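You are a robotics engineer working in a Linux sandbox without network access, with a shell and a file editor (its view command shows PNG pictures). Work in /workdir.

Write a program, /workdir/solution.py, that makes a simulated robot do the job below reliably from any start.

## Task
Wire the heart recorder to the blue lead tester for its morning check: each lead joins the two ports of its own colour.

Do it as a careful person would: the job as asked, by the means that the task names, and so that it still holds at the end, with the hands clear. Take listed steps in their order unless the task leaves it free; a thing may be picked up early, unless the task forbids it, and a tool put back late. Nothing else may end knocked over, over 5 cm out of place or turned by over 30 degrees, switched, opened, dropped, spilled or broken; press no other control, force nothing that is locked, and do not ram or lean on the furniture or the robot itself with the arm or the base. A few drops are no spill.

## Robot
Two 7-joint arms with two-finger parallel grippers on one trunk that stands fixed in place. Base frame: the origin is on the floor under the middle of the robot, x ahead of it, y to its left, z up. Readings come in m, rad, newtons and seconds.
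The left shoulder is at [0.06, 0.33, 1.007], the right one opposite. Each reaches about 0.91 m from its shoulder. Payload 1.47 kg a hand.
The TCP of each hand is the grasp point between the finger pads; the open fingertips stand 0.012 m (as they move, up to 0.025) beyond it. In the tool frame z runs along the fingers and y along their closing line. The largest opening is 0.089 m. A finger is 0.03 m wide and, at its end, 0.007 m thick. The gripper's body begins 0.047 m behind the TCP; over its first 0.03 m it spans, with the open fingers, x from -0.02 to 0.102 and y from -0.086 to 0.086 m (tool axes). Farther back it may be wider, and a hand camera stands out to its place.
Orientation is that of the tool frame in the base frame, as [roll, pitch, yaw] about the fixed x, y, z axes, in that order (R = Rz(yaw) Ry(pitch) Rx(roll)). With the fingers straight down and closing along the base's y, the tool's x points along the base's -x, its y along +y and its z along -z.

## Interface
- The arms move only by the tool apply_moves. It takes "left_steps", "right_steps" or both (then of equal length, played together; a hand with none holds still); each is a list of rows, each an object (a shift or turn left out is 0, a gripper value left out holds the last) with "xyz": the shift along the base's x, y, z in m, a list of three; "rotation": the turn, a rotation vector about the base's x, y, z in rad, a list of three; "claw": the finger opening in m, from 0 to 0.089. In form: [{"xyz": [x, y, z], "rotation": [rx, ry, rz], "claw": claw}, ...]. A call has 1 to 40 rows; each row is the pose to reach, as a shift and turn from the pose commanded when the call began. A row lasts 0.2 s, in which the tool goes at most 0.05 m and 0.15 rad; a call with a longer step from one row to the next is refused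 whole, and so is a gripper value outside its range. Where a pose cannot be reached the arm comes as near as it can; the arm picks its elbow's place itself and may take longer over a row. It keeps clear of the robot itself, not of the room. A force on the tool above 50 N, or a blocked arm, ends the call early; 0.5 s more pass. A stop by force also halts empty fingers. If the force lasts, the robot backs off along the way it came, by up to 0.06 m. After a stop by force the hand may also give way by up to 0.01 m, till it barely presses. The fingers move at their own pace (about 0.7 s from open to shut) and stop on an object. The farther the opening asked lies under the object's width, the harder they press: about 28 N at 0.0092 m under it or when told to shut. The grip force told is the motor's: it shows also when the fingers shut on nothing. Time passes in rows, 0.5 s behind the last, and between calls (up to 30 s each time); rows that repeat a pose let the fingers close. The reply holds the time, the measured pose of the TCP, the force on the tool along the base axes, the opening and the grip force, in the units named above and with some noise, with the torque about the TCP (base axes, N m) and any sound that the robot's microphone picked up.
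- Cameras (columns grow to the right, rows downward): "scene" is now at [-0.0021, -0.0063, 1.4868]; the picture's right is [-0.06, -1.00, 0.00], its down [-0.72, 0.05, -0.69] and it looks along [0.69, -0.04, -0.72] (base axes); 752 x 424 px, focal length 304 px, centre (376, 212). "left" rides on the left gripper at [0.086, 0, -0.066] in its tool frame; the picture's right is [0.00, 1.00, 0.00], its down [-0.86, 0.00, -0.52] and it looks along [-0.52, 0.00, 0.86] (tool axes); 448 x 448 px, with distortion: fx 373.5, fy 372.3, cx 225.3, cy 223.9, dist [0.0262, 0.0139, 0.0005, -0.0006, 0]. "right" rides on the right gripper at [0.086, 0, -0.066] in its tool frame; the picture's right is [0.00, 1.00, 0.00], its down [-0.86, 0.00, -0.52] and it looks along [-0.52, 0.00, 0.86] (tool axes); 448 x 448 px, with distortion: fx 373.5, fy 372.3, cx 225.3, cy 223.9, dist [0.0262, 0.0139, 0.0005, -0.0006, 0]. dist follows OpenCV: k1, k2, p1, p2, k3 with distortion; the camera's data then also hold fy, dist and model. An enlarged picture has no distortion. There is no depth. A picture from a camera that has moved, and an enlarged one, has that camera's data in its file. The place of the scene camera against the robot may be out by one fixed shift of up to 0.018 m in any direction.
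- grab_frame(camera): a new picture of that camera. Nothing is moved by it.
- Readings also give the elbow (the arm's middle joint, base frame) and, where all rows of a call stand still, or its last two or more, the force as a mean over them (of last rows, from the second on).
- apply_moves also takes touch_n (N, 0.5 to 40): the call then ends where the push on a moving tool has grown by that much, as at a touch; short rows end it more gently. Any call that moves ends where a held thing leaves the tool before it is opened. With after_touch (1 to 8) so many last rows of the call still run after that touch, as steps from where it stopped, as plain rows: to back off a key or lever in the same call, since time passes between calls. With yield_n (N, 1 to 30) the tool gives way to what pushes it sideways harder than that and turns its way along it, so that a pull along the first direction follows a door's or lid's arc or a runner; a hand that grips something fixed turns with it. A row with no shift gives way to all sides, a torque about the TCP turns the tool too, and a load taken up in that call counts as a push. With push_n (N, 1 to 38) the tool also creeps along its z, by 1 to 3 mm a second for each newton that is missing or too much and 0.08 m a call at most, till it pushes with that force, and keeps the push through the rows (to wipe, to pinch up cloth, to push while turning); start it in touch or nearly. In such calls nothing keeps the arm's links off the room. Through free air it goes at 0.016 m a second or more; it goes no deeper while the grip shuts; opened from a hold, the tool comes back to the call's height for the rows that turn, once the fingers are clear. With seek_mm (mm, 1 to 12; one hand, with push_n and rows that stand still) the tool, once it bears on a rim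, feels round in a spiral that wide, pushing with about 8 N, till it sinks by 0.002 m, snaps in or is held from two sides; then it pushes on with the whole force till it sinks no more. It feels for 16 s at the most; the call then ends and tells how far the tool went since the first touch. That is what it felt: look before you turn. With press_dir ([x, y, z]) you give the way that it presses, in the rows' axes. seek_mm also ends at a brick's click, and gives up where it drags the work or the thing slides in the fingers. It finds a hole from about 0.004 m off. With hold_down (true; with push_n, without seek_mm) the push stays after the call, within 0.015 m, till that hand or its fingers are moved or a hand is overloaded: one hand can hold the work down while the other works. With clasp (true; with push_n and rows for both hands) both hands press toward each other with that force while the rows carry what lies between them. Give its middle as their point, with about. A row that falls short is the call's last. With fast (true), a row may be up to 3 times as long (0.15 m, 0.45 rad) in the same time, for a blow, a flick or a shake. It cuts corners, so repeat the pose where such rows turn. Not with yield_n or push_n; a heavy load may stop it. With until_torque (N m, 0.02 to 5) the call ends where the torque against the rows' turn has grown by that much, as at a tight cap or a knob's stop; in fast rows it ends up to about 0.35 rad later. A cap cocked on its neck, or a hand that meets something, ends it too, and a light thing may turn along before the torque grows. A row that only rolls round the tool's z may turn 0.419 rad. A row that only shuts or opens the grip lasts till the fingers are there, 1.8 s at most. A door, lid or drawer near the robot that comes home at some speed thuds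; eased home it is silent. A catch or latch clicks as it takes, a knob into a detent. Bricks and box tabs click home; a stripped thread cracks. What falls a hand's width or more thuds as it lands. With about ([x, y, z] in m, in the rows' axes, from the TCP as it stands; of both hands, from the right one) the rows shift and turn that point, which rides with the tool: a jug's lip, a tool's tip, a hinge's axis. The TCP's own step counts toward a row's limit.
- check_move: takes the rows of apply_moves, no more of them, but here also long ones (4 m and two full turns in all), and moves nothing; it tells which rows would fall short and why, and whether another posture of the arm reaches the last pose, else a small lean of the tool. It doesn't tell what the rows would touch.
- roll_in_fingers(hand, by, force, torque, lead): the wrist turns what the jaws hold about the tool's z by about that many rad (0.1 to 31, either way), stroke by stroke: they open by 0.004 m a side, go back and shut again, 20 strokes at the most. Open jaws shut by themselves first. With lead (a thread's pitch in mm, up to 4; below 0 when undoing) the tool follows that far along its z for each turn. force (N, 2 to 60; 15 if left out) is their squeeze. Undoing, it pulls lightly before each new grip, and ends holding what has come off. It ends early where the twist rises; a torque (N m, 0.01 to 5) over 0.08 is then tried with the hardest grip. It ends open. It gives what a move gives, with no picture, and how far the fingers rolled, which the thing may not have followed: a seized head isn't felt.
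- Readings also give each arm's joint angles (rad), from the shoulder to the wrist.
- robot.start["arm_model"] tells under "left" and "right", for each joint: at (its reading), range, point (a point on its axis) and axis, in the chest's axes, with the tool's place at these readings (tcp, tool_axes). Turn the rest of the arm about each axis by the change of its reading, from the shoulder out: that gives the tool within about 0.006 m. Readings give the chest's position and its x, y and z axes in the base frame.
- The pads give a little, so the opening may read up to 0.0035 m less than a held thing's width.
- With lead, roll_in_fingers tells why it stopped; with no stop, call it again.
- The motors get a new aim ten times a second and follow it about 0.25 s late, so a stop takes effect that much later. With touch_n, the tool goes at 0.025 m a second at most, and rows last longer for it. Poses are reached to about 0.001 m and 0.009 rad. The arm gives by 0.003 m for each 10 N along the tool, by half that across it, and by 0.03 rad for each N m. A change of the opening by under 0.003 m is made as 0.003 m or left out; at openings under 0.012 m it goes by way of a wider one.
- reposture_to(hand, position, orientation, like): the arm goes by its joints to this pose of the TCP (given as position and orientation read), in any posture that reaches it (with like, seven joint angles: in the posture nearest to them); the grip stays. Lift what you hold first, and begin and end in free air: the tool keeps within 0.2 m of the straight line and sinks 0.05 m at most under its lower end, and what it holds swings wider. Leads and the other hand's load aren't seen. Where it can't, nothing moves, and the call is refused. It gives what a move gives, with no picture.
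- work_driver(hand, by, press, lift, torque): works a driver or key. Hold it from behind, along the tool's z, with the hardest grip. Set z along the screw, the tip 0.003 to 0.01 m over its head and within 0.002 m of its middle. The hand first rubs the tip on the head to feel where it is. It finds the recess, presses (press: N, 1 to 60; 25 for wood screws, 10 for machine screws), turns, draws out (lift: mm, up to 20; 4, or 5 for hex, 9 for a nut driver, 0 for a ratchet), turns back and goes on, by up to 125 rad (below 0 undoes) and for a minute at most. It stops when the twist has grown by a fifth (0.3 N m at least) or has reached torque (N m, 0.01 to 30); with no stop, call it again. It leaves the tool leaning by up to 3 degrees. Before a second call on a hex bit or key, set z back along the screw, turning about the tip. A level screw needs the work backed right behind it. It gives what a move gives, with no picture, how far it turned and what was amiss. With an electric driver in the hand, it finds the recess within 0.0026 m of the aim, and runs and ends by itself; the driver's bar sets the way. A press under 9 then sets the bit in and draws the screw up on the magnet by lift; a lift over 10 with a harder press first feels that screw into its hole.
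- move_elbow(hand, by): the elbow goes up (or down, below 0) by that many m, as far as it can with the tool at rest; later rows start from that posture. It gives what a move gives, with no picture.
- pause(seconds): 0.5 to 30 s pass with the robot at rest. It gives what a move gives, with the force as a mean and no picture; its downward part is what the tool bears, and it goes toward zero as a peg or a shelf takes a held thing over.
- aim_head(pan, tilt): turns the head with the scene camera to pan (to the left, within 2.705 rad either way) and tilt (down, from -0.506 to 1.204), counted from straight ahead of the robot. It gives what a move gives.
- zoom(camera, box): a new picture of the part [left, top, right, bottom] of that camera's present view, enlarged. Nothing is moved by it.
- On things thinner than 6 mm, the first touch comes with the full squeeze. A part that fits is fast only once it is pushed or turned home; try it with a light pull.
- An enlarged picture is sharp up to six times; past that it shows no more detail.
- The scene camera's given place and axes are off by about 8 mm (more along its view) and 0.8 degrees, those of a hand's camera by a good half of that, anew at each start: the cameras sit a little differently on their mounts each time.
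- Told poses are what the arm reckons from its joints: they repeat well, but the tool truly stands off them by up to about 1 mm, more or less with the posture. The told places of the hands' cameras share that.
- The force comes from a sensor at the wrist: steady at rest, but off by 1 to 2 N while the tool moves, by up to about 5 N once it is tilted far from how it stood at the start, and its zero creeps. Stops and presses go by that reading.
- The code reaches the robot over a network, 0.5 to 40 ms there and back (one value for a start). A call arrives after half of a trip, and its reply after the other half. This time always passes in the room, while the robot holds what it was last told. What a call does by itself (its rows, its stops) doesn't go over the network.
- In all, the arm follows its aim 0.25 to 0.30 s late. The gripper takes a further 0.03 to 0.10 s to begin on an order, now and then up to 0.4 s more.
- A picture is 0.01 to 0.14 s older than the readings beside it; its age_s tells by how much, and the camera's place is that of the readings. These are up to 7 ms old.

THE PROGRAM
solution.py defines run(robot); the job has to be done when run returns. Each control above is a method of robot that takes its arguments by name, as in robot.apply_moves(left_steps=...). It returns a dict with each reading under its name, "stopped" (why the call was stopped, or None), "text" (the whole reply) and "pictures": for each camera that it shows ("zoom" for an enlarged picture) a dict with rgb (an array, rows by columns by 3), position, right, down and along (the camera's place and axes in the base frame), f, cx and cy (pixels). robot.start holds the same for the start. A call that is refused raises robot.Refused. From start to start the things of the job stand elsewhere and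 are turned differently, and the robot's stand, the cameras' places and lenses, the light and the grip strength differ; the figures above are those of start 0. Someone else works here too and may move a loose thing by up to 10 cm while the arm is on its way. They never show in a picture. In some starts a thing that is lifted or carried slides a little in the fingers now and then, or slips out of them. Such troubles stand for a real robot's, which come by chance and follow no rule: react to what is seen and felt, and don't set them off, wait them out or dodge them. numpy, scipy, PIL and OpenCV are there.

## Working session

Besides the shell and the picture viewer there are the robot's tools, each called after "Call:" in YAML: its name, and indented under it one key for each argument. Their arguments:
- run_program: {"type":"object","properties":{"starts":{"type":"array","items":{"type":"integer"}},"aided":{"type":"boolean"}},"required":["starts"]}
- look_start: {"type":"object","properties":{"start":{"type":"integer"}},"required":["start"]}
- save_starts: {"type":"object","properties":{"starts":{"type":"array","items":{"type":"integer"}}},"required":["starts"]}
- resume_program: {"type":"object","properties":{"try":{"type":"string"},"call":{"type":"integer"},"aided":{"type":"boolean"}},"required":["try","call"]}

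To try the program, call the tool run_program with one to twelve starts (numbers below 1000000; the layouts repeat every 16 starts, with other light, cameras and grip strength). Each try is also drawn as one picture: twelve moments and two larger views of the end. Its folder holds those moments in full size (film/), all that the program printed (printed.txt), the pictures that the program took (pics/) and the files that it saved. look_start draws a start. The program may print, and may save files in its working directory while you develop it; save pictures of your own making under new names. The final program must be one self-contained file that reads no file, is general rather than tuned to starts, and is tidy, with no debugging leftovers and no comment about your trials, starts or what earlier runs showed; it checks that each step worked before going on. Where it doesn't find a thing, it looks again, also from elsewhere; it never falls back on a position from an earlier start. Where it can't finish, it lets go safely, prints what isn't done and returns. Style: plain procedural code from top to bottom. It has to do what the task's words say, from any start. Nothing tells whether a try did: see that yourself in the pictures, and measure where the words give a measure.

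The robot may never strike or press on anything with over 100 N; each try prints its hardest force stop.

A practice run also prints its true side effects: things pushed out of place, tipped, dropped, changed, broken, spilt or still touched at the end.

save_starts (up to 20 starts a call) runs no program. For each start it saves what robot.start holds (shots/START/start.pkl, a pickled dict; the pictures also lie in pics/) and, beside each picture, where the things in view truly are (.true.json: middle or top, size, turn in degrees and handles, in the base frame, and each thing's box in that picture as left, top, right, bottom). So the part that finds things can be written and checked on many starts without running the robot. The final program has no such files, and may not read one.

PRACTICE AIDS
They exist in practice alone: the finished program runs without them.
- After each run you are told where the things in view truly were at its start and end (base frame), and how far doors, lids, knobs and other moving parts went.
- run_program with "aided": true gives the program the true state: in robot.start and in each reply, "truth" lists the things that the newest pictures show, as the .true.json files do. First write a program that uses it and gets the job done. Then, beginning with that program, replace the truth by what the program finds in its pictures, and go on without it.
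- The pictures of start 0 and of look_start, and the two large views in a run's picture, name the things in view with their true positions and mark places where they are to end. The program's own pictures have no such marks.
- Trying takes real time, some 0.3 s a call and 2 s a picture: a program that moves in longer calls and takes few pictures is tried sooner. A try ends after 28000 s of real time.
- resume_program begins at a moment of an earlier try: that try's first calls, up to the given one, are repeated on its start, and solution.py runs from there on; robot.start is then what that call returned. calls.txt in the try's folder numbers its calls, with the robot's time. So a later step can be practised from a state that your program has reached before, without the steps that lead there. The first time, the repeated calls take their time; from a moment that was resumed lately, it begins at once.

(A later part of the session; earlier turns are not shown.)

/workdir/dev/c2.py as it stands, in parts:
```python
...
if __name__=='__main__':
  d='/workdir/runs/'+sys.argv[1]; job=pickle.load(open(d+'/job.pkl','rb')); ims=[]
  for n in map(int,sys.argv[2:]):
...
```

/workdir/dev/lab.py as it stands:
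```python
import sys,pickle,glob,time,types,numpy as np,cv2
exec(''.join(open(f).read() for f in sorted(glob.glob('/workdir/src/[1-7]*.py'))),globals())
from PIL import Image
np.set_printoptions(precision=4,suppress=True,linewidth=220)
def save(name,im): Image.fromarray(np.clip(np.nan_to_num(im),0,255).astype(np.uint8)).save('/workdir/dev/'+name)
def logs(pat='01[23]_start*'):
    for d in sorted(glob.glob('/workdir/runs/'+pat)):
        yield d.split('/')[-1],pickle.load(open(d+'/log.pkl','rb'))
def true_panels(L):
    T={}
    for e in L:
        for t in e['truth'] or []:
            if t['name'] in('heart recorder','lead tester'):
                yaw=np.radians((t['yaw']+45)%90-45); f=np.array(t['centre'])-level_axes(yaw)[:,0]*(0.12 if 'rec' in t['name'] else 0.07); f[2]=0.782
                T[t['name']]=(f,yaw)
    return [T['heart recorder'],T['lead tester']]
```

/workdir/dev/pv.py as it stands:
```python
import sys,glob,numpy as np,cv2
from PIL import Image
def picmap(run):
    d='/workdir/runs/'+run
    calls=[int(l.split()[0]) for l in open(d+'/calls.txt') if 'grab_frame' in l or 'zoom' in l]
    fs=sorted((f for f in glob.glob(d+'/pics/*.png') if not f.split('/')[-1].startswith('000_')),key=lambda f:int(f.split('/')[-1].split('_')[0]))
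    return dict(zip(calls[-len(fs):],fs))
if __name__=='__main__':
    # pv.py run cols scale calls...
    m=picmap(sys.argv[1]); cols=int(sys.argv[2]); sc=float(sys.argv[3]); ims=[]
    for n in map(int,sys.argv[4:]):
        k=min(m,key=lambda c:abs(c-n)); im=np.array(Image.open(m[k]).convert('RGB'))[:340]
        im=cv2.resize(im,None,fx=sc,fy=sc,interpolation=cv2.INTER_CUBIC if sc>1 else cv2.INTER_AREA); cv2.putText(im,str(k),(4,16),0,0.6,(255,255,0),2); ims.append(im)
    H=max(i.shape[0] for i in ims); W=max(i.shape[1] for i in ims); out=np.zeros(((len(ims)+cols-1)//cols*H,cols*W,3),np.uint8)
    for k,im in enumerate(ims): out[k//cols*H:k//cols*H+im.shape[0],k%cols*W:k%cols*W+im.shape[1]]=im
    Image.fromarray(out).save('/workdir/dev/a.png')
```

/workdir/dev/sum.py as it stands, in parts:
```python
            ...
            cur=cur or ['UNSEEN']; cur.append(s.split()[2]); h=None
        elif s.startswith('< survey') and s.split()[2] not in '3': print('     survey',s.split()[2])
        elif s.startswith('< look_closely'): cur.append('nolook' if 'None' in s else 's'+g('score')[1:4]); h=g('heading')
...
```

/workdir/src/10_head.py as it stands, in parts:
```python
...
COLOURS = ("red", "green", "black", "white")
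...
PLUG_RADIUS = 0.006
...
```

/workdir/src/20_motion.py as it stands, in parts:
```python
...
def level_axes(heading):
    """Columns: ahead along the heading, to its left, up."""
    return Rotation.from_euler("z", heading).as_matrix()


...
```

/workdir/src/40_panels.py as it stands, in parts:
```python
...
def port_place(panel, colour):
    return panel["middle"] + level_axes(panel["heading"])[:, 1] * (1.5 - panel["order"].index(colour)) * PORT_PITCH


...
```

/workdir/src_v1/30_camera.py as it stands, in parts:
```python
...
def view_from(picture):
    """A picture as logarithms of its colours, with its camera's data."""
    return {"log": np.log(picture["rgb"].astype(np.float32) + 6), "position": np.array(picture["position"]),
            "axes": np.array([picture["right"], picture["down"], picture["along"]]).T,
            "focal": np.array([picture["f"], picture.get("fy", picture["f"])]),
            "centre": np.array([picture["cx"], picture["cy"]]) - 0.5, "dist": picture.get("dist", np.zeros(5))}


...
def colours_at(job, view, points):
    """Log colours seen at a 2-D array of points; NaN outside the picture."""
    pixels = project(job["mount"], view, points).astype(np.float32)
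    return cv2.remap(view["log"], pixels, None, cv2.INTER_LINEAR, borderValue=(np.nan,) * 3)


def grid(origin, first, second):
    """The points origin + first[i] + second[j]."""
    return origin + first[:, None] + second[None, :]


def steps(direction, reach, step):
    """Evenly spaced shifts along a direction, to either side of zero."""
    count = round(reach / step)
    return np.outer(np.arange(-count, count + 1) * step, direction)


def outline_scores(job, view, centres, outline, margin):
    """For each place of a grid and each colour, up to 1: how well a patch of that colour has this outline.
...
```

View /workdir/dev/a.png

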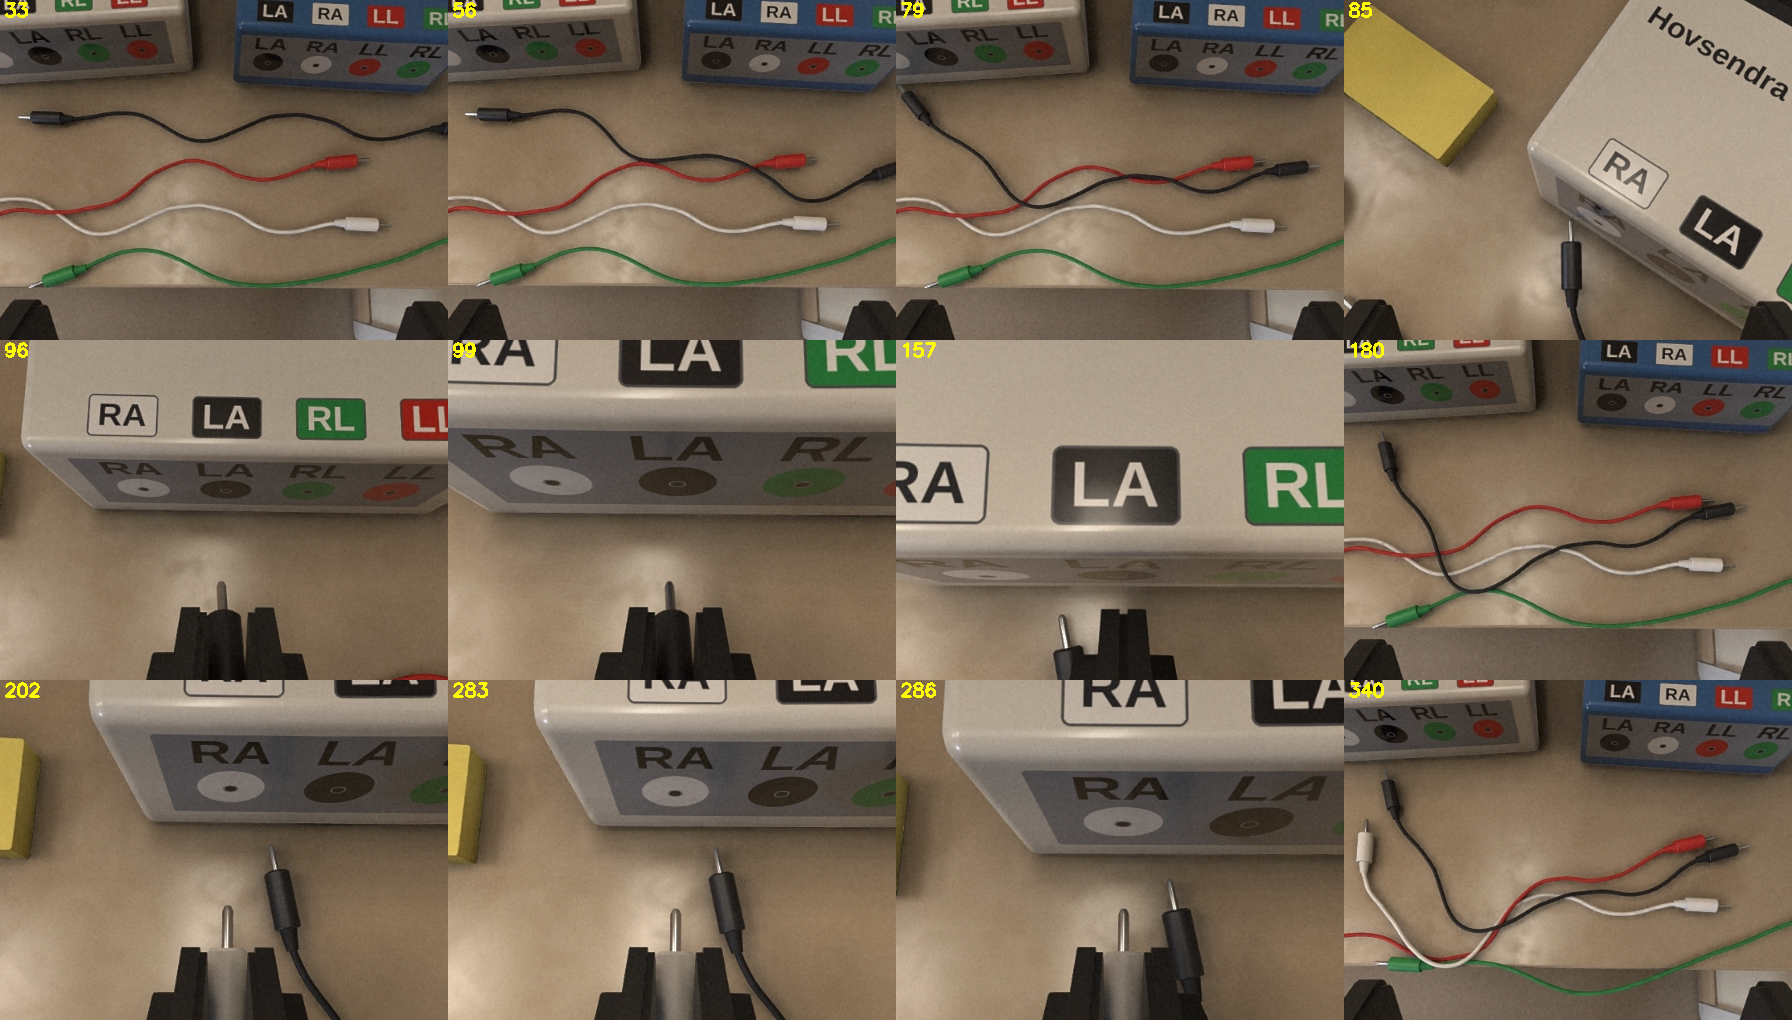

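```bash
cd /workdir && for s in 2 3 5; do grep -B1 -A1 "< find_hole" runs/025_start$s/log.txt | grep press | cut -c7-150 | paste - - | awk '{$1=$1};1' | sed 's/press //g' | cut -c1-210; grep " aim" runs/025_start$s/log.txt | tail -1; done; awk '/> wire_plug #559/,/< wire_plug/' runs/025_start5/log.txt | grep -v TRUTH | cut -c1-170 | sed -n 8,45p
```

```text
3.5 lim 2.7 -> [2.4, -0.5, 0.5] 2.2:-1.0,0.6,-1.1 2.4:-2.7,0.7,-2.1 ess 11.5 lim 5.7 -> [7.2, -0.4, 1.2] 3.9:-6.0,0.1,-0.2 4.6:-7.6,0.1,-0.4 7.2:-5.6,1.1,-1.9
3.5 lim 3.6 -> [3.8, -0.2, 0.4] 2.4:-1.8,0.9,-1.8 3.5:-1.8,1.2,-2.2 3.8:-2.8,0.9,-1.3 ess 11.5 lim 6.6 -> [7.0, -0.0, 0.6] 5.1:-5.1,-0.0,-0.3 7.0:-4.2,0.4,-1.8
3.5 lim 5.1 -> [5.4, -0.2, 0.5] 4.6:-1.6,0.9,-0.7 5.4:-3.1,1.2,-2.0 ess 11.5 lim 8.1 -> [8.6, -0.2, 0.7] 6.4:-4.7,0.2,-1.4 8.6:-4.2,0.7,-1.8
3.5 lim 1.8 -> [2.2, 0.0, 0.7] 1.2:-0.8,-0.1,-1.1 2.2:-2.6,-0.3,-1.5 ess 11.5 lim 4.8 -> [4.9, -0.2, 0.8] 3.0:-4.7,0.4,-0.7 4.9:-4.9,0.6,-1.1
3.5 lim 2.3 -> [3.0, 1.1, 0.9] 1.7:-1.1,1.2,-1.1 2.2:-1.7,0.9,-1.6 3.0:-2.1,0.5,-1.0 ess 11.5 lim 5.3 -> [5.9, 0.9, 1.1] 3.9:-3.1,0.5,-0.9 5.9:-3.2,-0.2,-1.4
3.5 lim 3.0 -> [3.4, 0.3, 1.3] 2.3:-1.3,1.0,-1.1 3.4:-3.1,0.9,-1.5 ess 11.5 lim 6.0 -> [7.3, 0.4, 1.4] 3.6:-4.4,0.9,-1.1 4.4:-7.2,0.2,-0.0 7.3:-5.4,0.2,-1.8
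3.5 lim 3.7 -> [4.1, 0.1, 1.9] 3.3:-1.3,0.2,-1.3 4.1:-2.1,0.8,-0.3 ess 11.5 lim 6.7 -> [7.8, 0.2, 2.0] 5.1:-3.2,0.5,-0.9 6.0:-4.5,1.0,-0.6 7.8:-5.9,0.7,-1.3
3.5 lim 3.1 -> [3.2, 0.0, 1.0] 2.8:-1.6,0.1,-1.5 3.2:-2.7,0.3,-2.1 ess 11.5 lim 6.1 -> [7.5, -0.1, 1.1] 4.1:-4.4,0.4,-1.4 5.0:-6.7,0.4,-0.7 7.5:-5.7,0.3,-1.4
    aim [0.101, 1.307] joints [0.27, 0.42, -0.3, 2.16, -0.02, -0.11, 0.2]
3.5 lim 3.0 -> [2.9, -0.1, 0.7] 2.4:-1.3,0.8,-1.4 2.9:-3.0,0.4,-0.7 ess 11.5 lim 6.0 -> [6.7, 0.1, 2.0] 3.8:-4.7,-0.5,-0.8 4.8:-6.7,0.3,-0.5 6.7:-6.4,-0.3,-1.0
3.5 lim 3.2 -> [3.7, 0.3, 0.7] 2.8:-2.1,0.8,-1.2 2.8:-2.5,0.9,-1.6 3.7:-4.3,-0.7,-0.2 ess 11.5 lim 6.2 -> [7.3, 0.3, 1.8] 3.9:-5.6,-0.4,-0.6 4.6:-7.6,-0.7,-1.1 7.3:-6.2,0.3,-1.5
3.5 lim 4.4 -> [4.6, 1.4, 1.5] 2.8:-2.1,0.2,-1.2 3.8:-2.6,1.2,-1.9 4.2:-2.6,0.9,-0.9 4.6:-3.7,-0.4,-0.2 ess 11.5 lim 7.4 -> [8.5, 0.9, 2.1] 5.5:-5.6,-0.4,0.2 6.0:-7.2,-0.7,-0.3 8.5:-6.3,0.1,-1.7
3.5 lim 3.8 -> [4.3, -0.0, 2.3] 2.5:-1.6,0.1,-1.4 4.3:-1.6,0.6,-1.8 ess 11.5 lim 6.8 -> [7.6, 0.1, 2.4] 4.8:-3.0,0.4,-0.8 5.8:-5.9,-0.6,-0.8 6.3:-7.0,-0.1,-0.8 7.6:-7.7,0.1,-1.7
3.5 lim 2.6 -> [3.1, 0.5, 1.0] 2.1:-0.6,0.9,-1.7 3.1:-1.6,0.9,-1.9 ess 11.5 lim 5.6 -> [7.2, 0.4, 1.3] 4.5:-3.4,0.1,-0.5 5.5:-3.5,0.1,-1.6 7.2:-4.0,-0.1,-1.5
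3.5 lim 2.2 -> [2.2, 0.6, 2.0] 2.1:-1.5,1.2,-1.7 2.2:-0.9,-0.7,-0.7 ess 11.5 lim 5.2 -> [5.4, 0.2, 2.1] 3.8:-2.3,-1.3,0.0 4.8:-4.0,-0.6,-0.6 5.4:-5.0,0.2,-1.6
3.5 lim 3.3 -> [3.5, -0.1, 1.0] 2.4:-1.0,0.5,-1.3 3.5:-3.2,0.6,-1.2 ess 11.5 lim 6.3 -> [6.4, 0.0, 1.2] 3.9:-4.7,-0.2,-1.0 6.4:-5.4,0.3,-0.8
3.5 lim 3.2 -> [2.0, 0.5, 0.5] 2.0:-2.9,0.2,-1.4 ess 11.5 lim 6.2 -> [7.1, 0.7, 1.3] 4.1:-2.1,0.9,-2.1 4.9:-4.3,1.3,-1.8 7.1:-3.0,0.7,-2.2
    aim [0.43, 1.4623] joints [0.52, 0.4, -0.42, 2.21, -0.05, -0.12, 0.29]
3.5 lim -0.4 -> [-0.4, 0.5, 1.0] -0.7:-1.5,0.1,-1.2 -0.4:-2.9,-0.1,-1.0 ess 11.5 lim 2.6 -> [2.7, 0.4, 1.1] 0.5:-5.0,-0.2,-1.1 0.9:-6.8,0.4,-0.6 2.7:-7.2,-0.0,-0.4
3.5 lim 3.2 -> [3.1, -0.1, 0.4] 2.3:-1.0,0.5,-1.2 3.1:-2.9,0.2,-1.8 ess 11.5 lim 6.2 -> [6.5, -0.3, 1.1] 3.9:-5.5,-0.8,-0.2 4.5:-7.1,-1.4,-0.6 6.5:-6.5,0.2,-1.8
3.5 lim 1.3 -> [1.6, 0.9, 0.9] 0.1:-1.7,0.9,-0.6 1.6:-1.9,1.6,-1.6 ess 11.5 lim 4.3 -> [5.0, 0.5, 1.2] 2.6:-3.4,0.1,-0.8 3.5:-5.6,-0.7,-0.1 5.0:-4.8,0.7,-1.6
3.5 lim 2.2 -> [3.4, 0.2, 0.2] 1.6:-0.3,0.6,0.5 3.4:-1.9,0.9,-1.0 ess 11.5 lim 5.2 -> [6.4, 0.3, 0.9] 5.0:-2.8,0.9,-1.8 6.4:-2.6,0.9,-2.0
3.5 lim 2.2 -> [2.3, 0.1, 1.3] 2.3:-1.0,0.8,-0.7 ess 11.5 lim 5.2 -> [5.4, -0.1, 2.0] 3.0:-2.1,0.8,-1.5 5.4:-1.8,0.2,-1.0
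3.5 lim 4.0 -> [4.7, -0.2, 1.6] 3.9:-1.2,1.7,-1.5 4.7:-1.8,1.3,-2.1 ess 11.5 lim 7.0 -> [7.6, 0.1, 1.9] 6.3:-3.6,0.1,-1.0 7.6:-3.9,0.1,-0.9
3.5 lim -1.8 -> [-2.2, 0.4, 1.8] -2.2:-1.9,0.5,-1.4 -2.2:-2.8,0.4,-1.7 ess 11.5 lim 1.2 -> [2.2, 1.4, 2.7] -1.5:-5.8,0.1,-0.8 -0.6:-7.7,-0.5,-0.7 -0.1:-10.5,-0.2,0.4 1.2:-9.9,0.6,-1.1 1.2:-9.9,0.5,-1.0 2.2:-11.
    aim [0.7402, 2.179] joints [1.42, 0.56, -1.03, 2.26, 0.13, 0.04, 0.65]
    hang 0.0235 gap 0.0123
  > plug_in #569 t=891.3
    > face_port #569 t=891.3
      > carry [0.5619, -0.1368, 0.806] -0.1816 #569 t=891.3
      < carry True
      pic 574
      = refit_panel [red, black, white] {score:0.8593, middle:[0.6379, -0.2147, 0.7825], heading:-0.1790, name:tester}
      pic 577
      = refit_panel [red, black, white] {score:0.8593, middle:[0.6375, -0.2148, 0.7825], heading:-0.1793, name:tester}
    < face_port True
    > find_hole #577 t=901.5
      press 3.5 lim 6.0 -> [-4.8, 5.3, 0.2] -4.8:-3.8,0.1,-0.8
      press 3.5 lim -1.8 -> [-2.2, 0.4, 1.8] -2.2:-1.9,0.5,-1.4 -2.2:-2.8,0.4,-1.7
    < find_hole -0.0048
    press 11.5 lim 1.2 -> [2.2, 1.4, 2.7] -1.5:-5.8,0.1,-0.8 -0.6:-7.7,-0.5,-0.7 -0.1:-10.5,-0.2,0.4 1.2:-9.9,0.6,-1.1 1.2:-9.9,0.5,-1.0 2.2:-11.1,0.3,0.3
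    > push_home #591 t=918.8
      regrip [-0.0040, 0, -0.0090] 0.0123 [0.2, 0.3, 0.2]
      press 11.5 lim 12.5 -> [2.5, 0.7, -6.5] -2.4:-3.6,-0.1,-0.2 -1.0:-4.0,0.0,-1.7 0.3:-5.4,-0.3,-0.1 0.4:-9.0,-0.0,-0.1 1.1:-9.5,0.1,-1.2 2.2:-10.1,0.1,-0.9 2.5:-12.1,
      twist -> [4.9, 1.1, -6.2] [-7.9, 1.3, -0.9] 0.0123 False
      twist -> [7.5, 2.4, -6.0] [-8.0, 1.5, -1.0] 0.0123 False
      twist -> [9.4, 3.0, -5.9] [-9.6, 1.2, -1.5] 0.0123 False
      twist -> [11.1, 3.5, -6.1] [-9.7, 1.4, -1.4] 0.0123 False
      twist -> [13.6, 4.4, -5.9] [-10.4, 1.2, 0.2] 0.0123 False
      pic 610
      = refit_panel [] {score:0.8593, middle:[0.6375, -0.2148, 0.7825], heading:-0.1793, name:tester}
      regrip [-0.0114, 0, 0] 0.012 [0.0, 1.1, 0.1]
      press 11.5 lim 12.5 -> [3.0, 5.4, -5.5] 2.0:-3.4,0.7,0.2 2.1:-7.5,-0.5,0.4 2.3:-10.5,-0.2,-0.3 3.0:-11.1,0.2,-0.1
      twist -> [4.8, 6.3, -5.2] [-7.6, 2.0, -1.5] 0.012 False
      twist -> [7.5, 7.7, -5.4] [-9.8, 1.8, -1.0] 0.012 False
      twist -> [9.0, 8.9, -5.5] [-9.3, 2.1, -0.9] 0.012 False
      twist -> [9.5, 9.5, 0.2] [-16.7, -0.5, 10.9] 0.0059 False
      pic 625
      = refit_panel [] {score:0.8593, middle:[0.6375, -0.2148, 0.7825], heading:-0.1793, name:tester}
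      regrip [-0.0072, 0, 0] 0.002 [0.3, -0.2, -0.0]
      press 11.5 lim 12.5 -> [2.1, 9.4, 0.2] 
      pic 632
      = refit_panel [] {score:0.8593, middle:[0.6375, -0.2148, 0.7825], heading:-0.1793, name:tester}
    < push_home False
```

```bash
cd /workdir && cat > dev/dv.py <<'E'
import sys,glob,re
for d in sys.argv[1:]:
  for f in sorted(glob.glob('/workdir/runs/%s*/log.txt'%d)):
    print('==',f.split('/')[-2],end=' '); last={}; go=''
    for l in open(f):
        s=l.strip()
        if s.startswith('= next_plug'): go=re.search('colour:(\w+)',s)[1]+s.split()[-1][:-1]
        if s.startswith('pic'): n=s.split()[1]
        if s.startswith('TRUTH'):
            for name,c,yaw,t in eval(s[6:]):
                if name in('lead tester','heart recorder'):
                    v=(c[0],c[1],yaw)
                    if name not in last or abs(v[0]-last[name][0])+abs(v[1]-last[name][1])>0.0015 or abs(v[2]-last[name][2])>1: print('|',n,go,name[-8:],v,end=' '); last[name]=v
    print()
E
python3 dev/dv.py 025_start2 025_start3 025_start8 015; python3 dev/dv.py 025_start5 | cut -c1-600
```

```text
== 025_start2 | 7  recorder (0.821, -0.134, -88.0) | 9  d tester (0.79, -0.374, -100.0) | 407 greenpull d tester (0.789, -0.376, -98.0) | 407 greenpull recorder (0.797, -0.157, -80.0) 
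== 025_start3 | 5  recorder (0.81, 0.018, -93.0) | 7  d tester (0.778, -0.205, -92.0) 
== 025_start8 | 7  recorder (0.871, -0.176, -85.0) | 9  d tester (0.812, -0.426, -93.0) | 96 blackplug recorder (0.872, -0.175, -85.0) | 1646 redpull d tester (0.766, -0.423, -86.0) 
== 015_start0 | 3  d tester (0.759, -0.194, -94.0) | 5  recorder (0.815, 0.031, -88.0) 
== 015_start1 | 3  d tester (0.788, -0.348, -95.0) | 3  recorder (0.836, -0.116, -87.0) == 025_start5 | 5  recorder (0.82, 0.017, -93.0) | 5  d tester (0.761, -0.214, -96.0) | 462 blackplug d tester (0.706, -0.228, -100.0) | 610 blackplug d tester (0.711, -0.229, -103.0) | 625 blackplug d tester (0.715, -0.229, -105.0) | 664 whitepull d tester (0.67, -0.203, -98.0) | 878 whitepull recorder (0.808, 0.018, -94.0) | 905 whitepull d tester (0.664, -0.193, -106.0) | 944 whitepull recorder (0.502, -0.016, -55.0) | 946 whitepull recorder (0.474, -0.136, -36.0) | 949 whitepull recorder (0.436, -0.12, -56.0) | 951 whitepull recorder (0.49, -0.149, -26.0) /workdir/dev/dv.py:7: SyntaxWarning: invalid escape sequence '\w'
  if s.startswith('= next_plug'): go=re.search('colour:(\w+)',s)[1]+s.split()[-1][:-1]
Traceback (most recent call last):
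<unknown>:2: SyntaxWarning: invalid escape sequence '\w'
<unknown>:1: SyntaxWarning: invalid escape sequence '\w'
  File "/workdir/dev/dv.py", line 7, in <module>
    if s.startswith('= next_plug'): go=re.search('colour:(\w+)',s)[1]+s.split()[-1][:-1]
                                       ~~~~~~~~~~~~~~~~~~~~~~~~~~~^^^
TypeError: 'NoneType' object is not subscriptable
/workdir/dev/dv.py:7: SyntaxWarning: invalid escape sequence '\w'
  if s.startswith('= next_plug'): go=re.search('colour:(\w+)',s)[1]+s.split()[-1][:-1]
```

```bash
cd /workdir && sed -i "s/go=re.search('colour:(\\\\w+)',s)\[1\]/go=(re.search(r'colour:(\\\\w+)',s) or 'xx')[1]/" dev/dv.py && cat > dev/c3.py <<'E'
from lab import *
import json,re
from pv import picmap
def load(f):
    j=json.load(open(f[:-4]+'.json')); j['rgb']=np.array(Image.open(f).convert('RGB')); return view_from(j)
def plug_score(job,views,panel,colour):
    ahead,left,_=level_axes(panel['heading']).T
    outline=[(side*PLUG_RADIUS*left-back*ahead,side*left) for side in(-1,1) for back in(0.012,0.017,0.022,0.027)]
    centres=grid(port_place(panel,colour),steps(ahead,0.002,0.002),steps(left,0.004,0.001))
    return max(outline_scores(job,view,centres,outline,0.002)[...,COLOURS.index(colour)].max() for view in views)
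def find_edge(job,views):
    middle=np.mean([p['middle'] for p in job['panels']],axis=0)*[1,1,0]+[-0.2,0,job['bench']]
    points=grid(middle,steps([1,0,0],0.1,0.002),steps([0,1,0],0.2,0.004))
    rows=np.nanmedian(np.hstack([colours_at(job,v,points) for v in views]),axis=1)
    ch=np.nan_to_num(np.linalg.norm(rows[4:]-rows[:-4],axis=1))
    return points[2+ch.argmax(),0,0],np.sort(ch)[::-1][[0,6]]
if __name__=='__main__':
 for run,last in(('025_start2',385),('025_start3',999),('025_start5',440),('025_start8',1600),('015_start0',999),('015_start1',999)):
    d='/workdir/runs/'+run; job=pickle.load(open(d+'/job.pkl','rb')); m=picmap(run); L=open(d+'/log.txt').read().split('\n')
    st=[l for l in L if l.startswith('  state')][1]; P=re.findall(r'middle:(\[[^\]]*\]), heading:([-\d.]+)',st)
    for p,(mi,h) in zip(job['panels'],P): p['middle']=np.array(eval(mi)); p['heading']=float(h)
    cur=None;Y=[];N=[];E=[]
    for l in L:
        s=l.strip()
        if s.startswith('> survey'): cur=[];T=[]
        elif s.startswith('pic') and cur is not None: cur.append(int(s.split()[1]))
        elif s.startswith('TRUTH') and cur is not None: T+=eval(s[6:])
        elif s.startswith('< survey'):
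            if len(cur)==3 and cur[0]<last:
                V=[load(m[c]) for c in cur]; E.append(find_edge(job,V))
                for p in job['panels']:
                    for c in COLOURS:
                        isin=any(t[0]==c+' plug' and np.linalg.norm(np.array(t[1])-port_place(p,c))<0.025 for t in T)
                        (Y if isin else N).append((round(float(plug_score(job,V,p,c)),2),c[0],cur[0]))
            cur=None
    print(run,'in',sorted(Y)[:4],'out',sorted(N)[::-1][:4]); print('   edge',np.round([e[0] for e in E],3)[:9],E[0][1],[p['middle'][0] for p in job['panels']])
E
cd dev; python3 c3.py 2>&1 | grep -v -i warn
```

```text
025_start2 in [(0.86, 'b', 274), (0.88, 'b', 329), (0.94, 'g', 329), (0.99, 'b', 167)] out [(0.37, 'w', 274), (0.26, 'g', 329), (0.25, 'w', 329), (0.22, 'b', 167)]
   edge [0.503 0.503 0.503 0.503 0.503 0.503 0.503 0.503] [0.7732 0.1743] [np.float64(0.7038), np.float64(0.7227)]
025_start3 in [(0.95, 'b', 444), (0.95, 'b', 504), (0.95, 'b', 556), (0.95, 'g', 556)] out [(0.18, 'b', 253), (0.17, 'b', 169), (0.17, 'b', 56), (0.17, 'b', 33)]
   edge [0.415 0.415 0.415 0.415 0.503 0.415 0.417 0.417 0.417] [1.0651 0.5224] [np.float64(0.6901), np.float64(0.7074)]
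025_start5 in [(0.94, 'g', 424), (0.95, 'g', 417), (0.97, 'g', 265), (0.97, 'g', 288)] out [(0.28, 'g', 265), (0.28, 'g', 150), (0.27, 'g', 208), (0.24, 'g', 91)]
   edge [0.417 0.417 0.417 0.417 0.417 0.417 0.417 0.417 0.417] [0.9412 0.35  ] [np.float64(0.7011), np.float64(0.6923)]
025_start8 in [(0.95, 'b', 1575), (0.96, 'b', 1551), (0.99, 'w', 1425), (0.99, 'w', 1491)] out [(0.25, 'b', 1337), (0.25, 'b', 1213), (0.25, 'b', 722), (0.24, 'w', 77)]
   edge [0.553 0.549 0.549 0.549 0.549 0.551 0.551 0.551 0.551] [0.5064 0.1544] [np.float64(0.7515), np.float64(0.7427)]
015_start0 in [(0.94, 'b', 813), (0.94, 'g', 870), (0.94, 'g', 931), (0.96, 'b', 759)] out [(0.15, 'b', 29), (0.14, 'b', 445), (0.14, 'b', 245), (0.13, 'b', 389)]
   edge [0.414 0.414 0.414 0.414 0.414 0.414 0.414 0.414 0.414] [1.0715 0.594 ] [np.float64(0.6955), np.float64(0.6893)]
015_start1 in [(0.92, 'b', 465), (0.94, 'b', 272), (0.94, 'b', 385), (0.94, 'b', 535)] out [(0.25, 'w', 216), (0.23, 'w', 272), (0.2, 'w', 143), (0.15, 'b', 15)]
   edge [0.501 0.501 0.501 0.501 0.501 0.501 0.503 0.501 0.497] [0.5902 0.1837] [np.float64(0.7162), np.float64(0.7186)]
```

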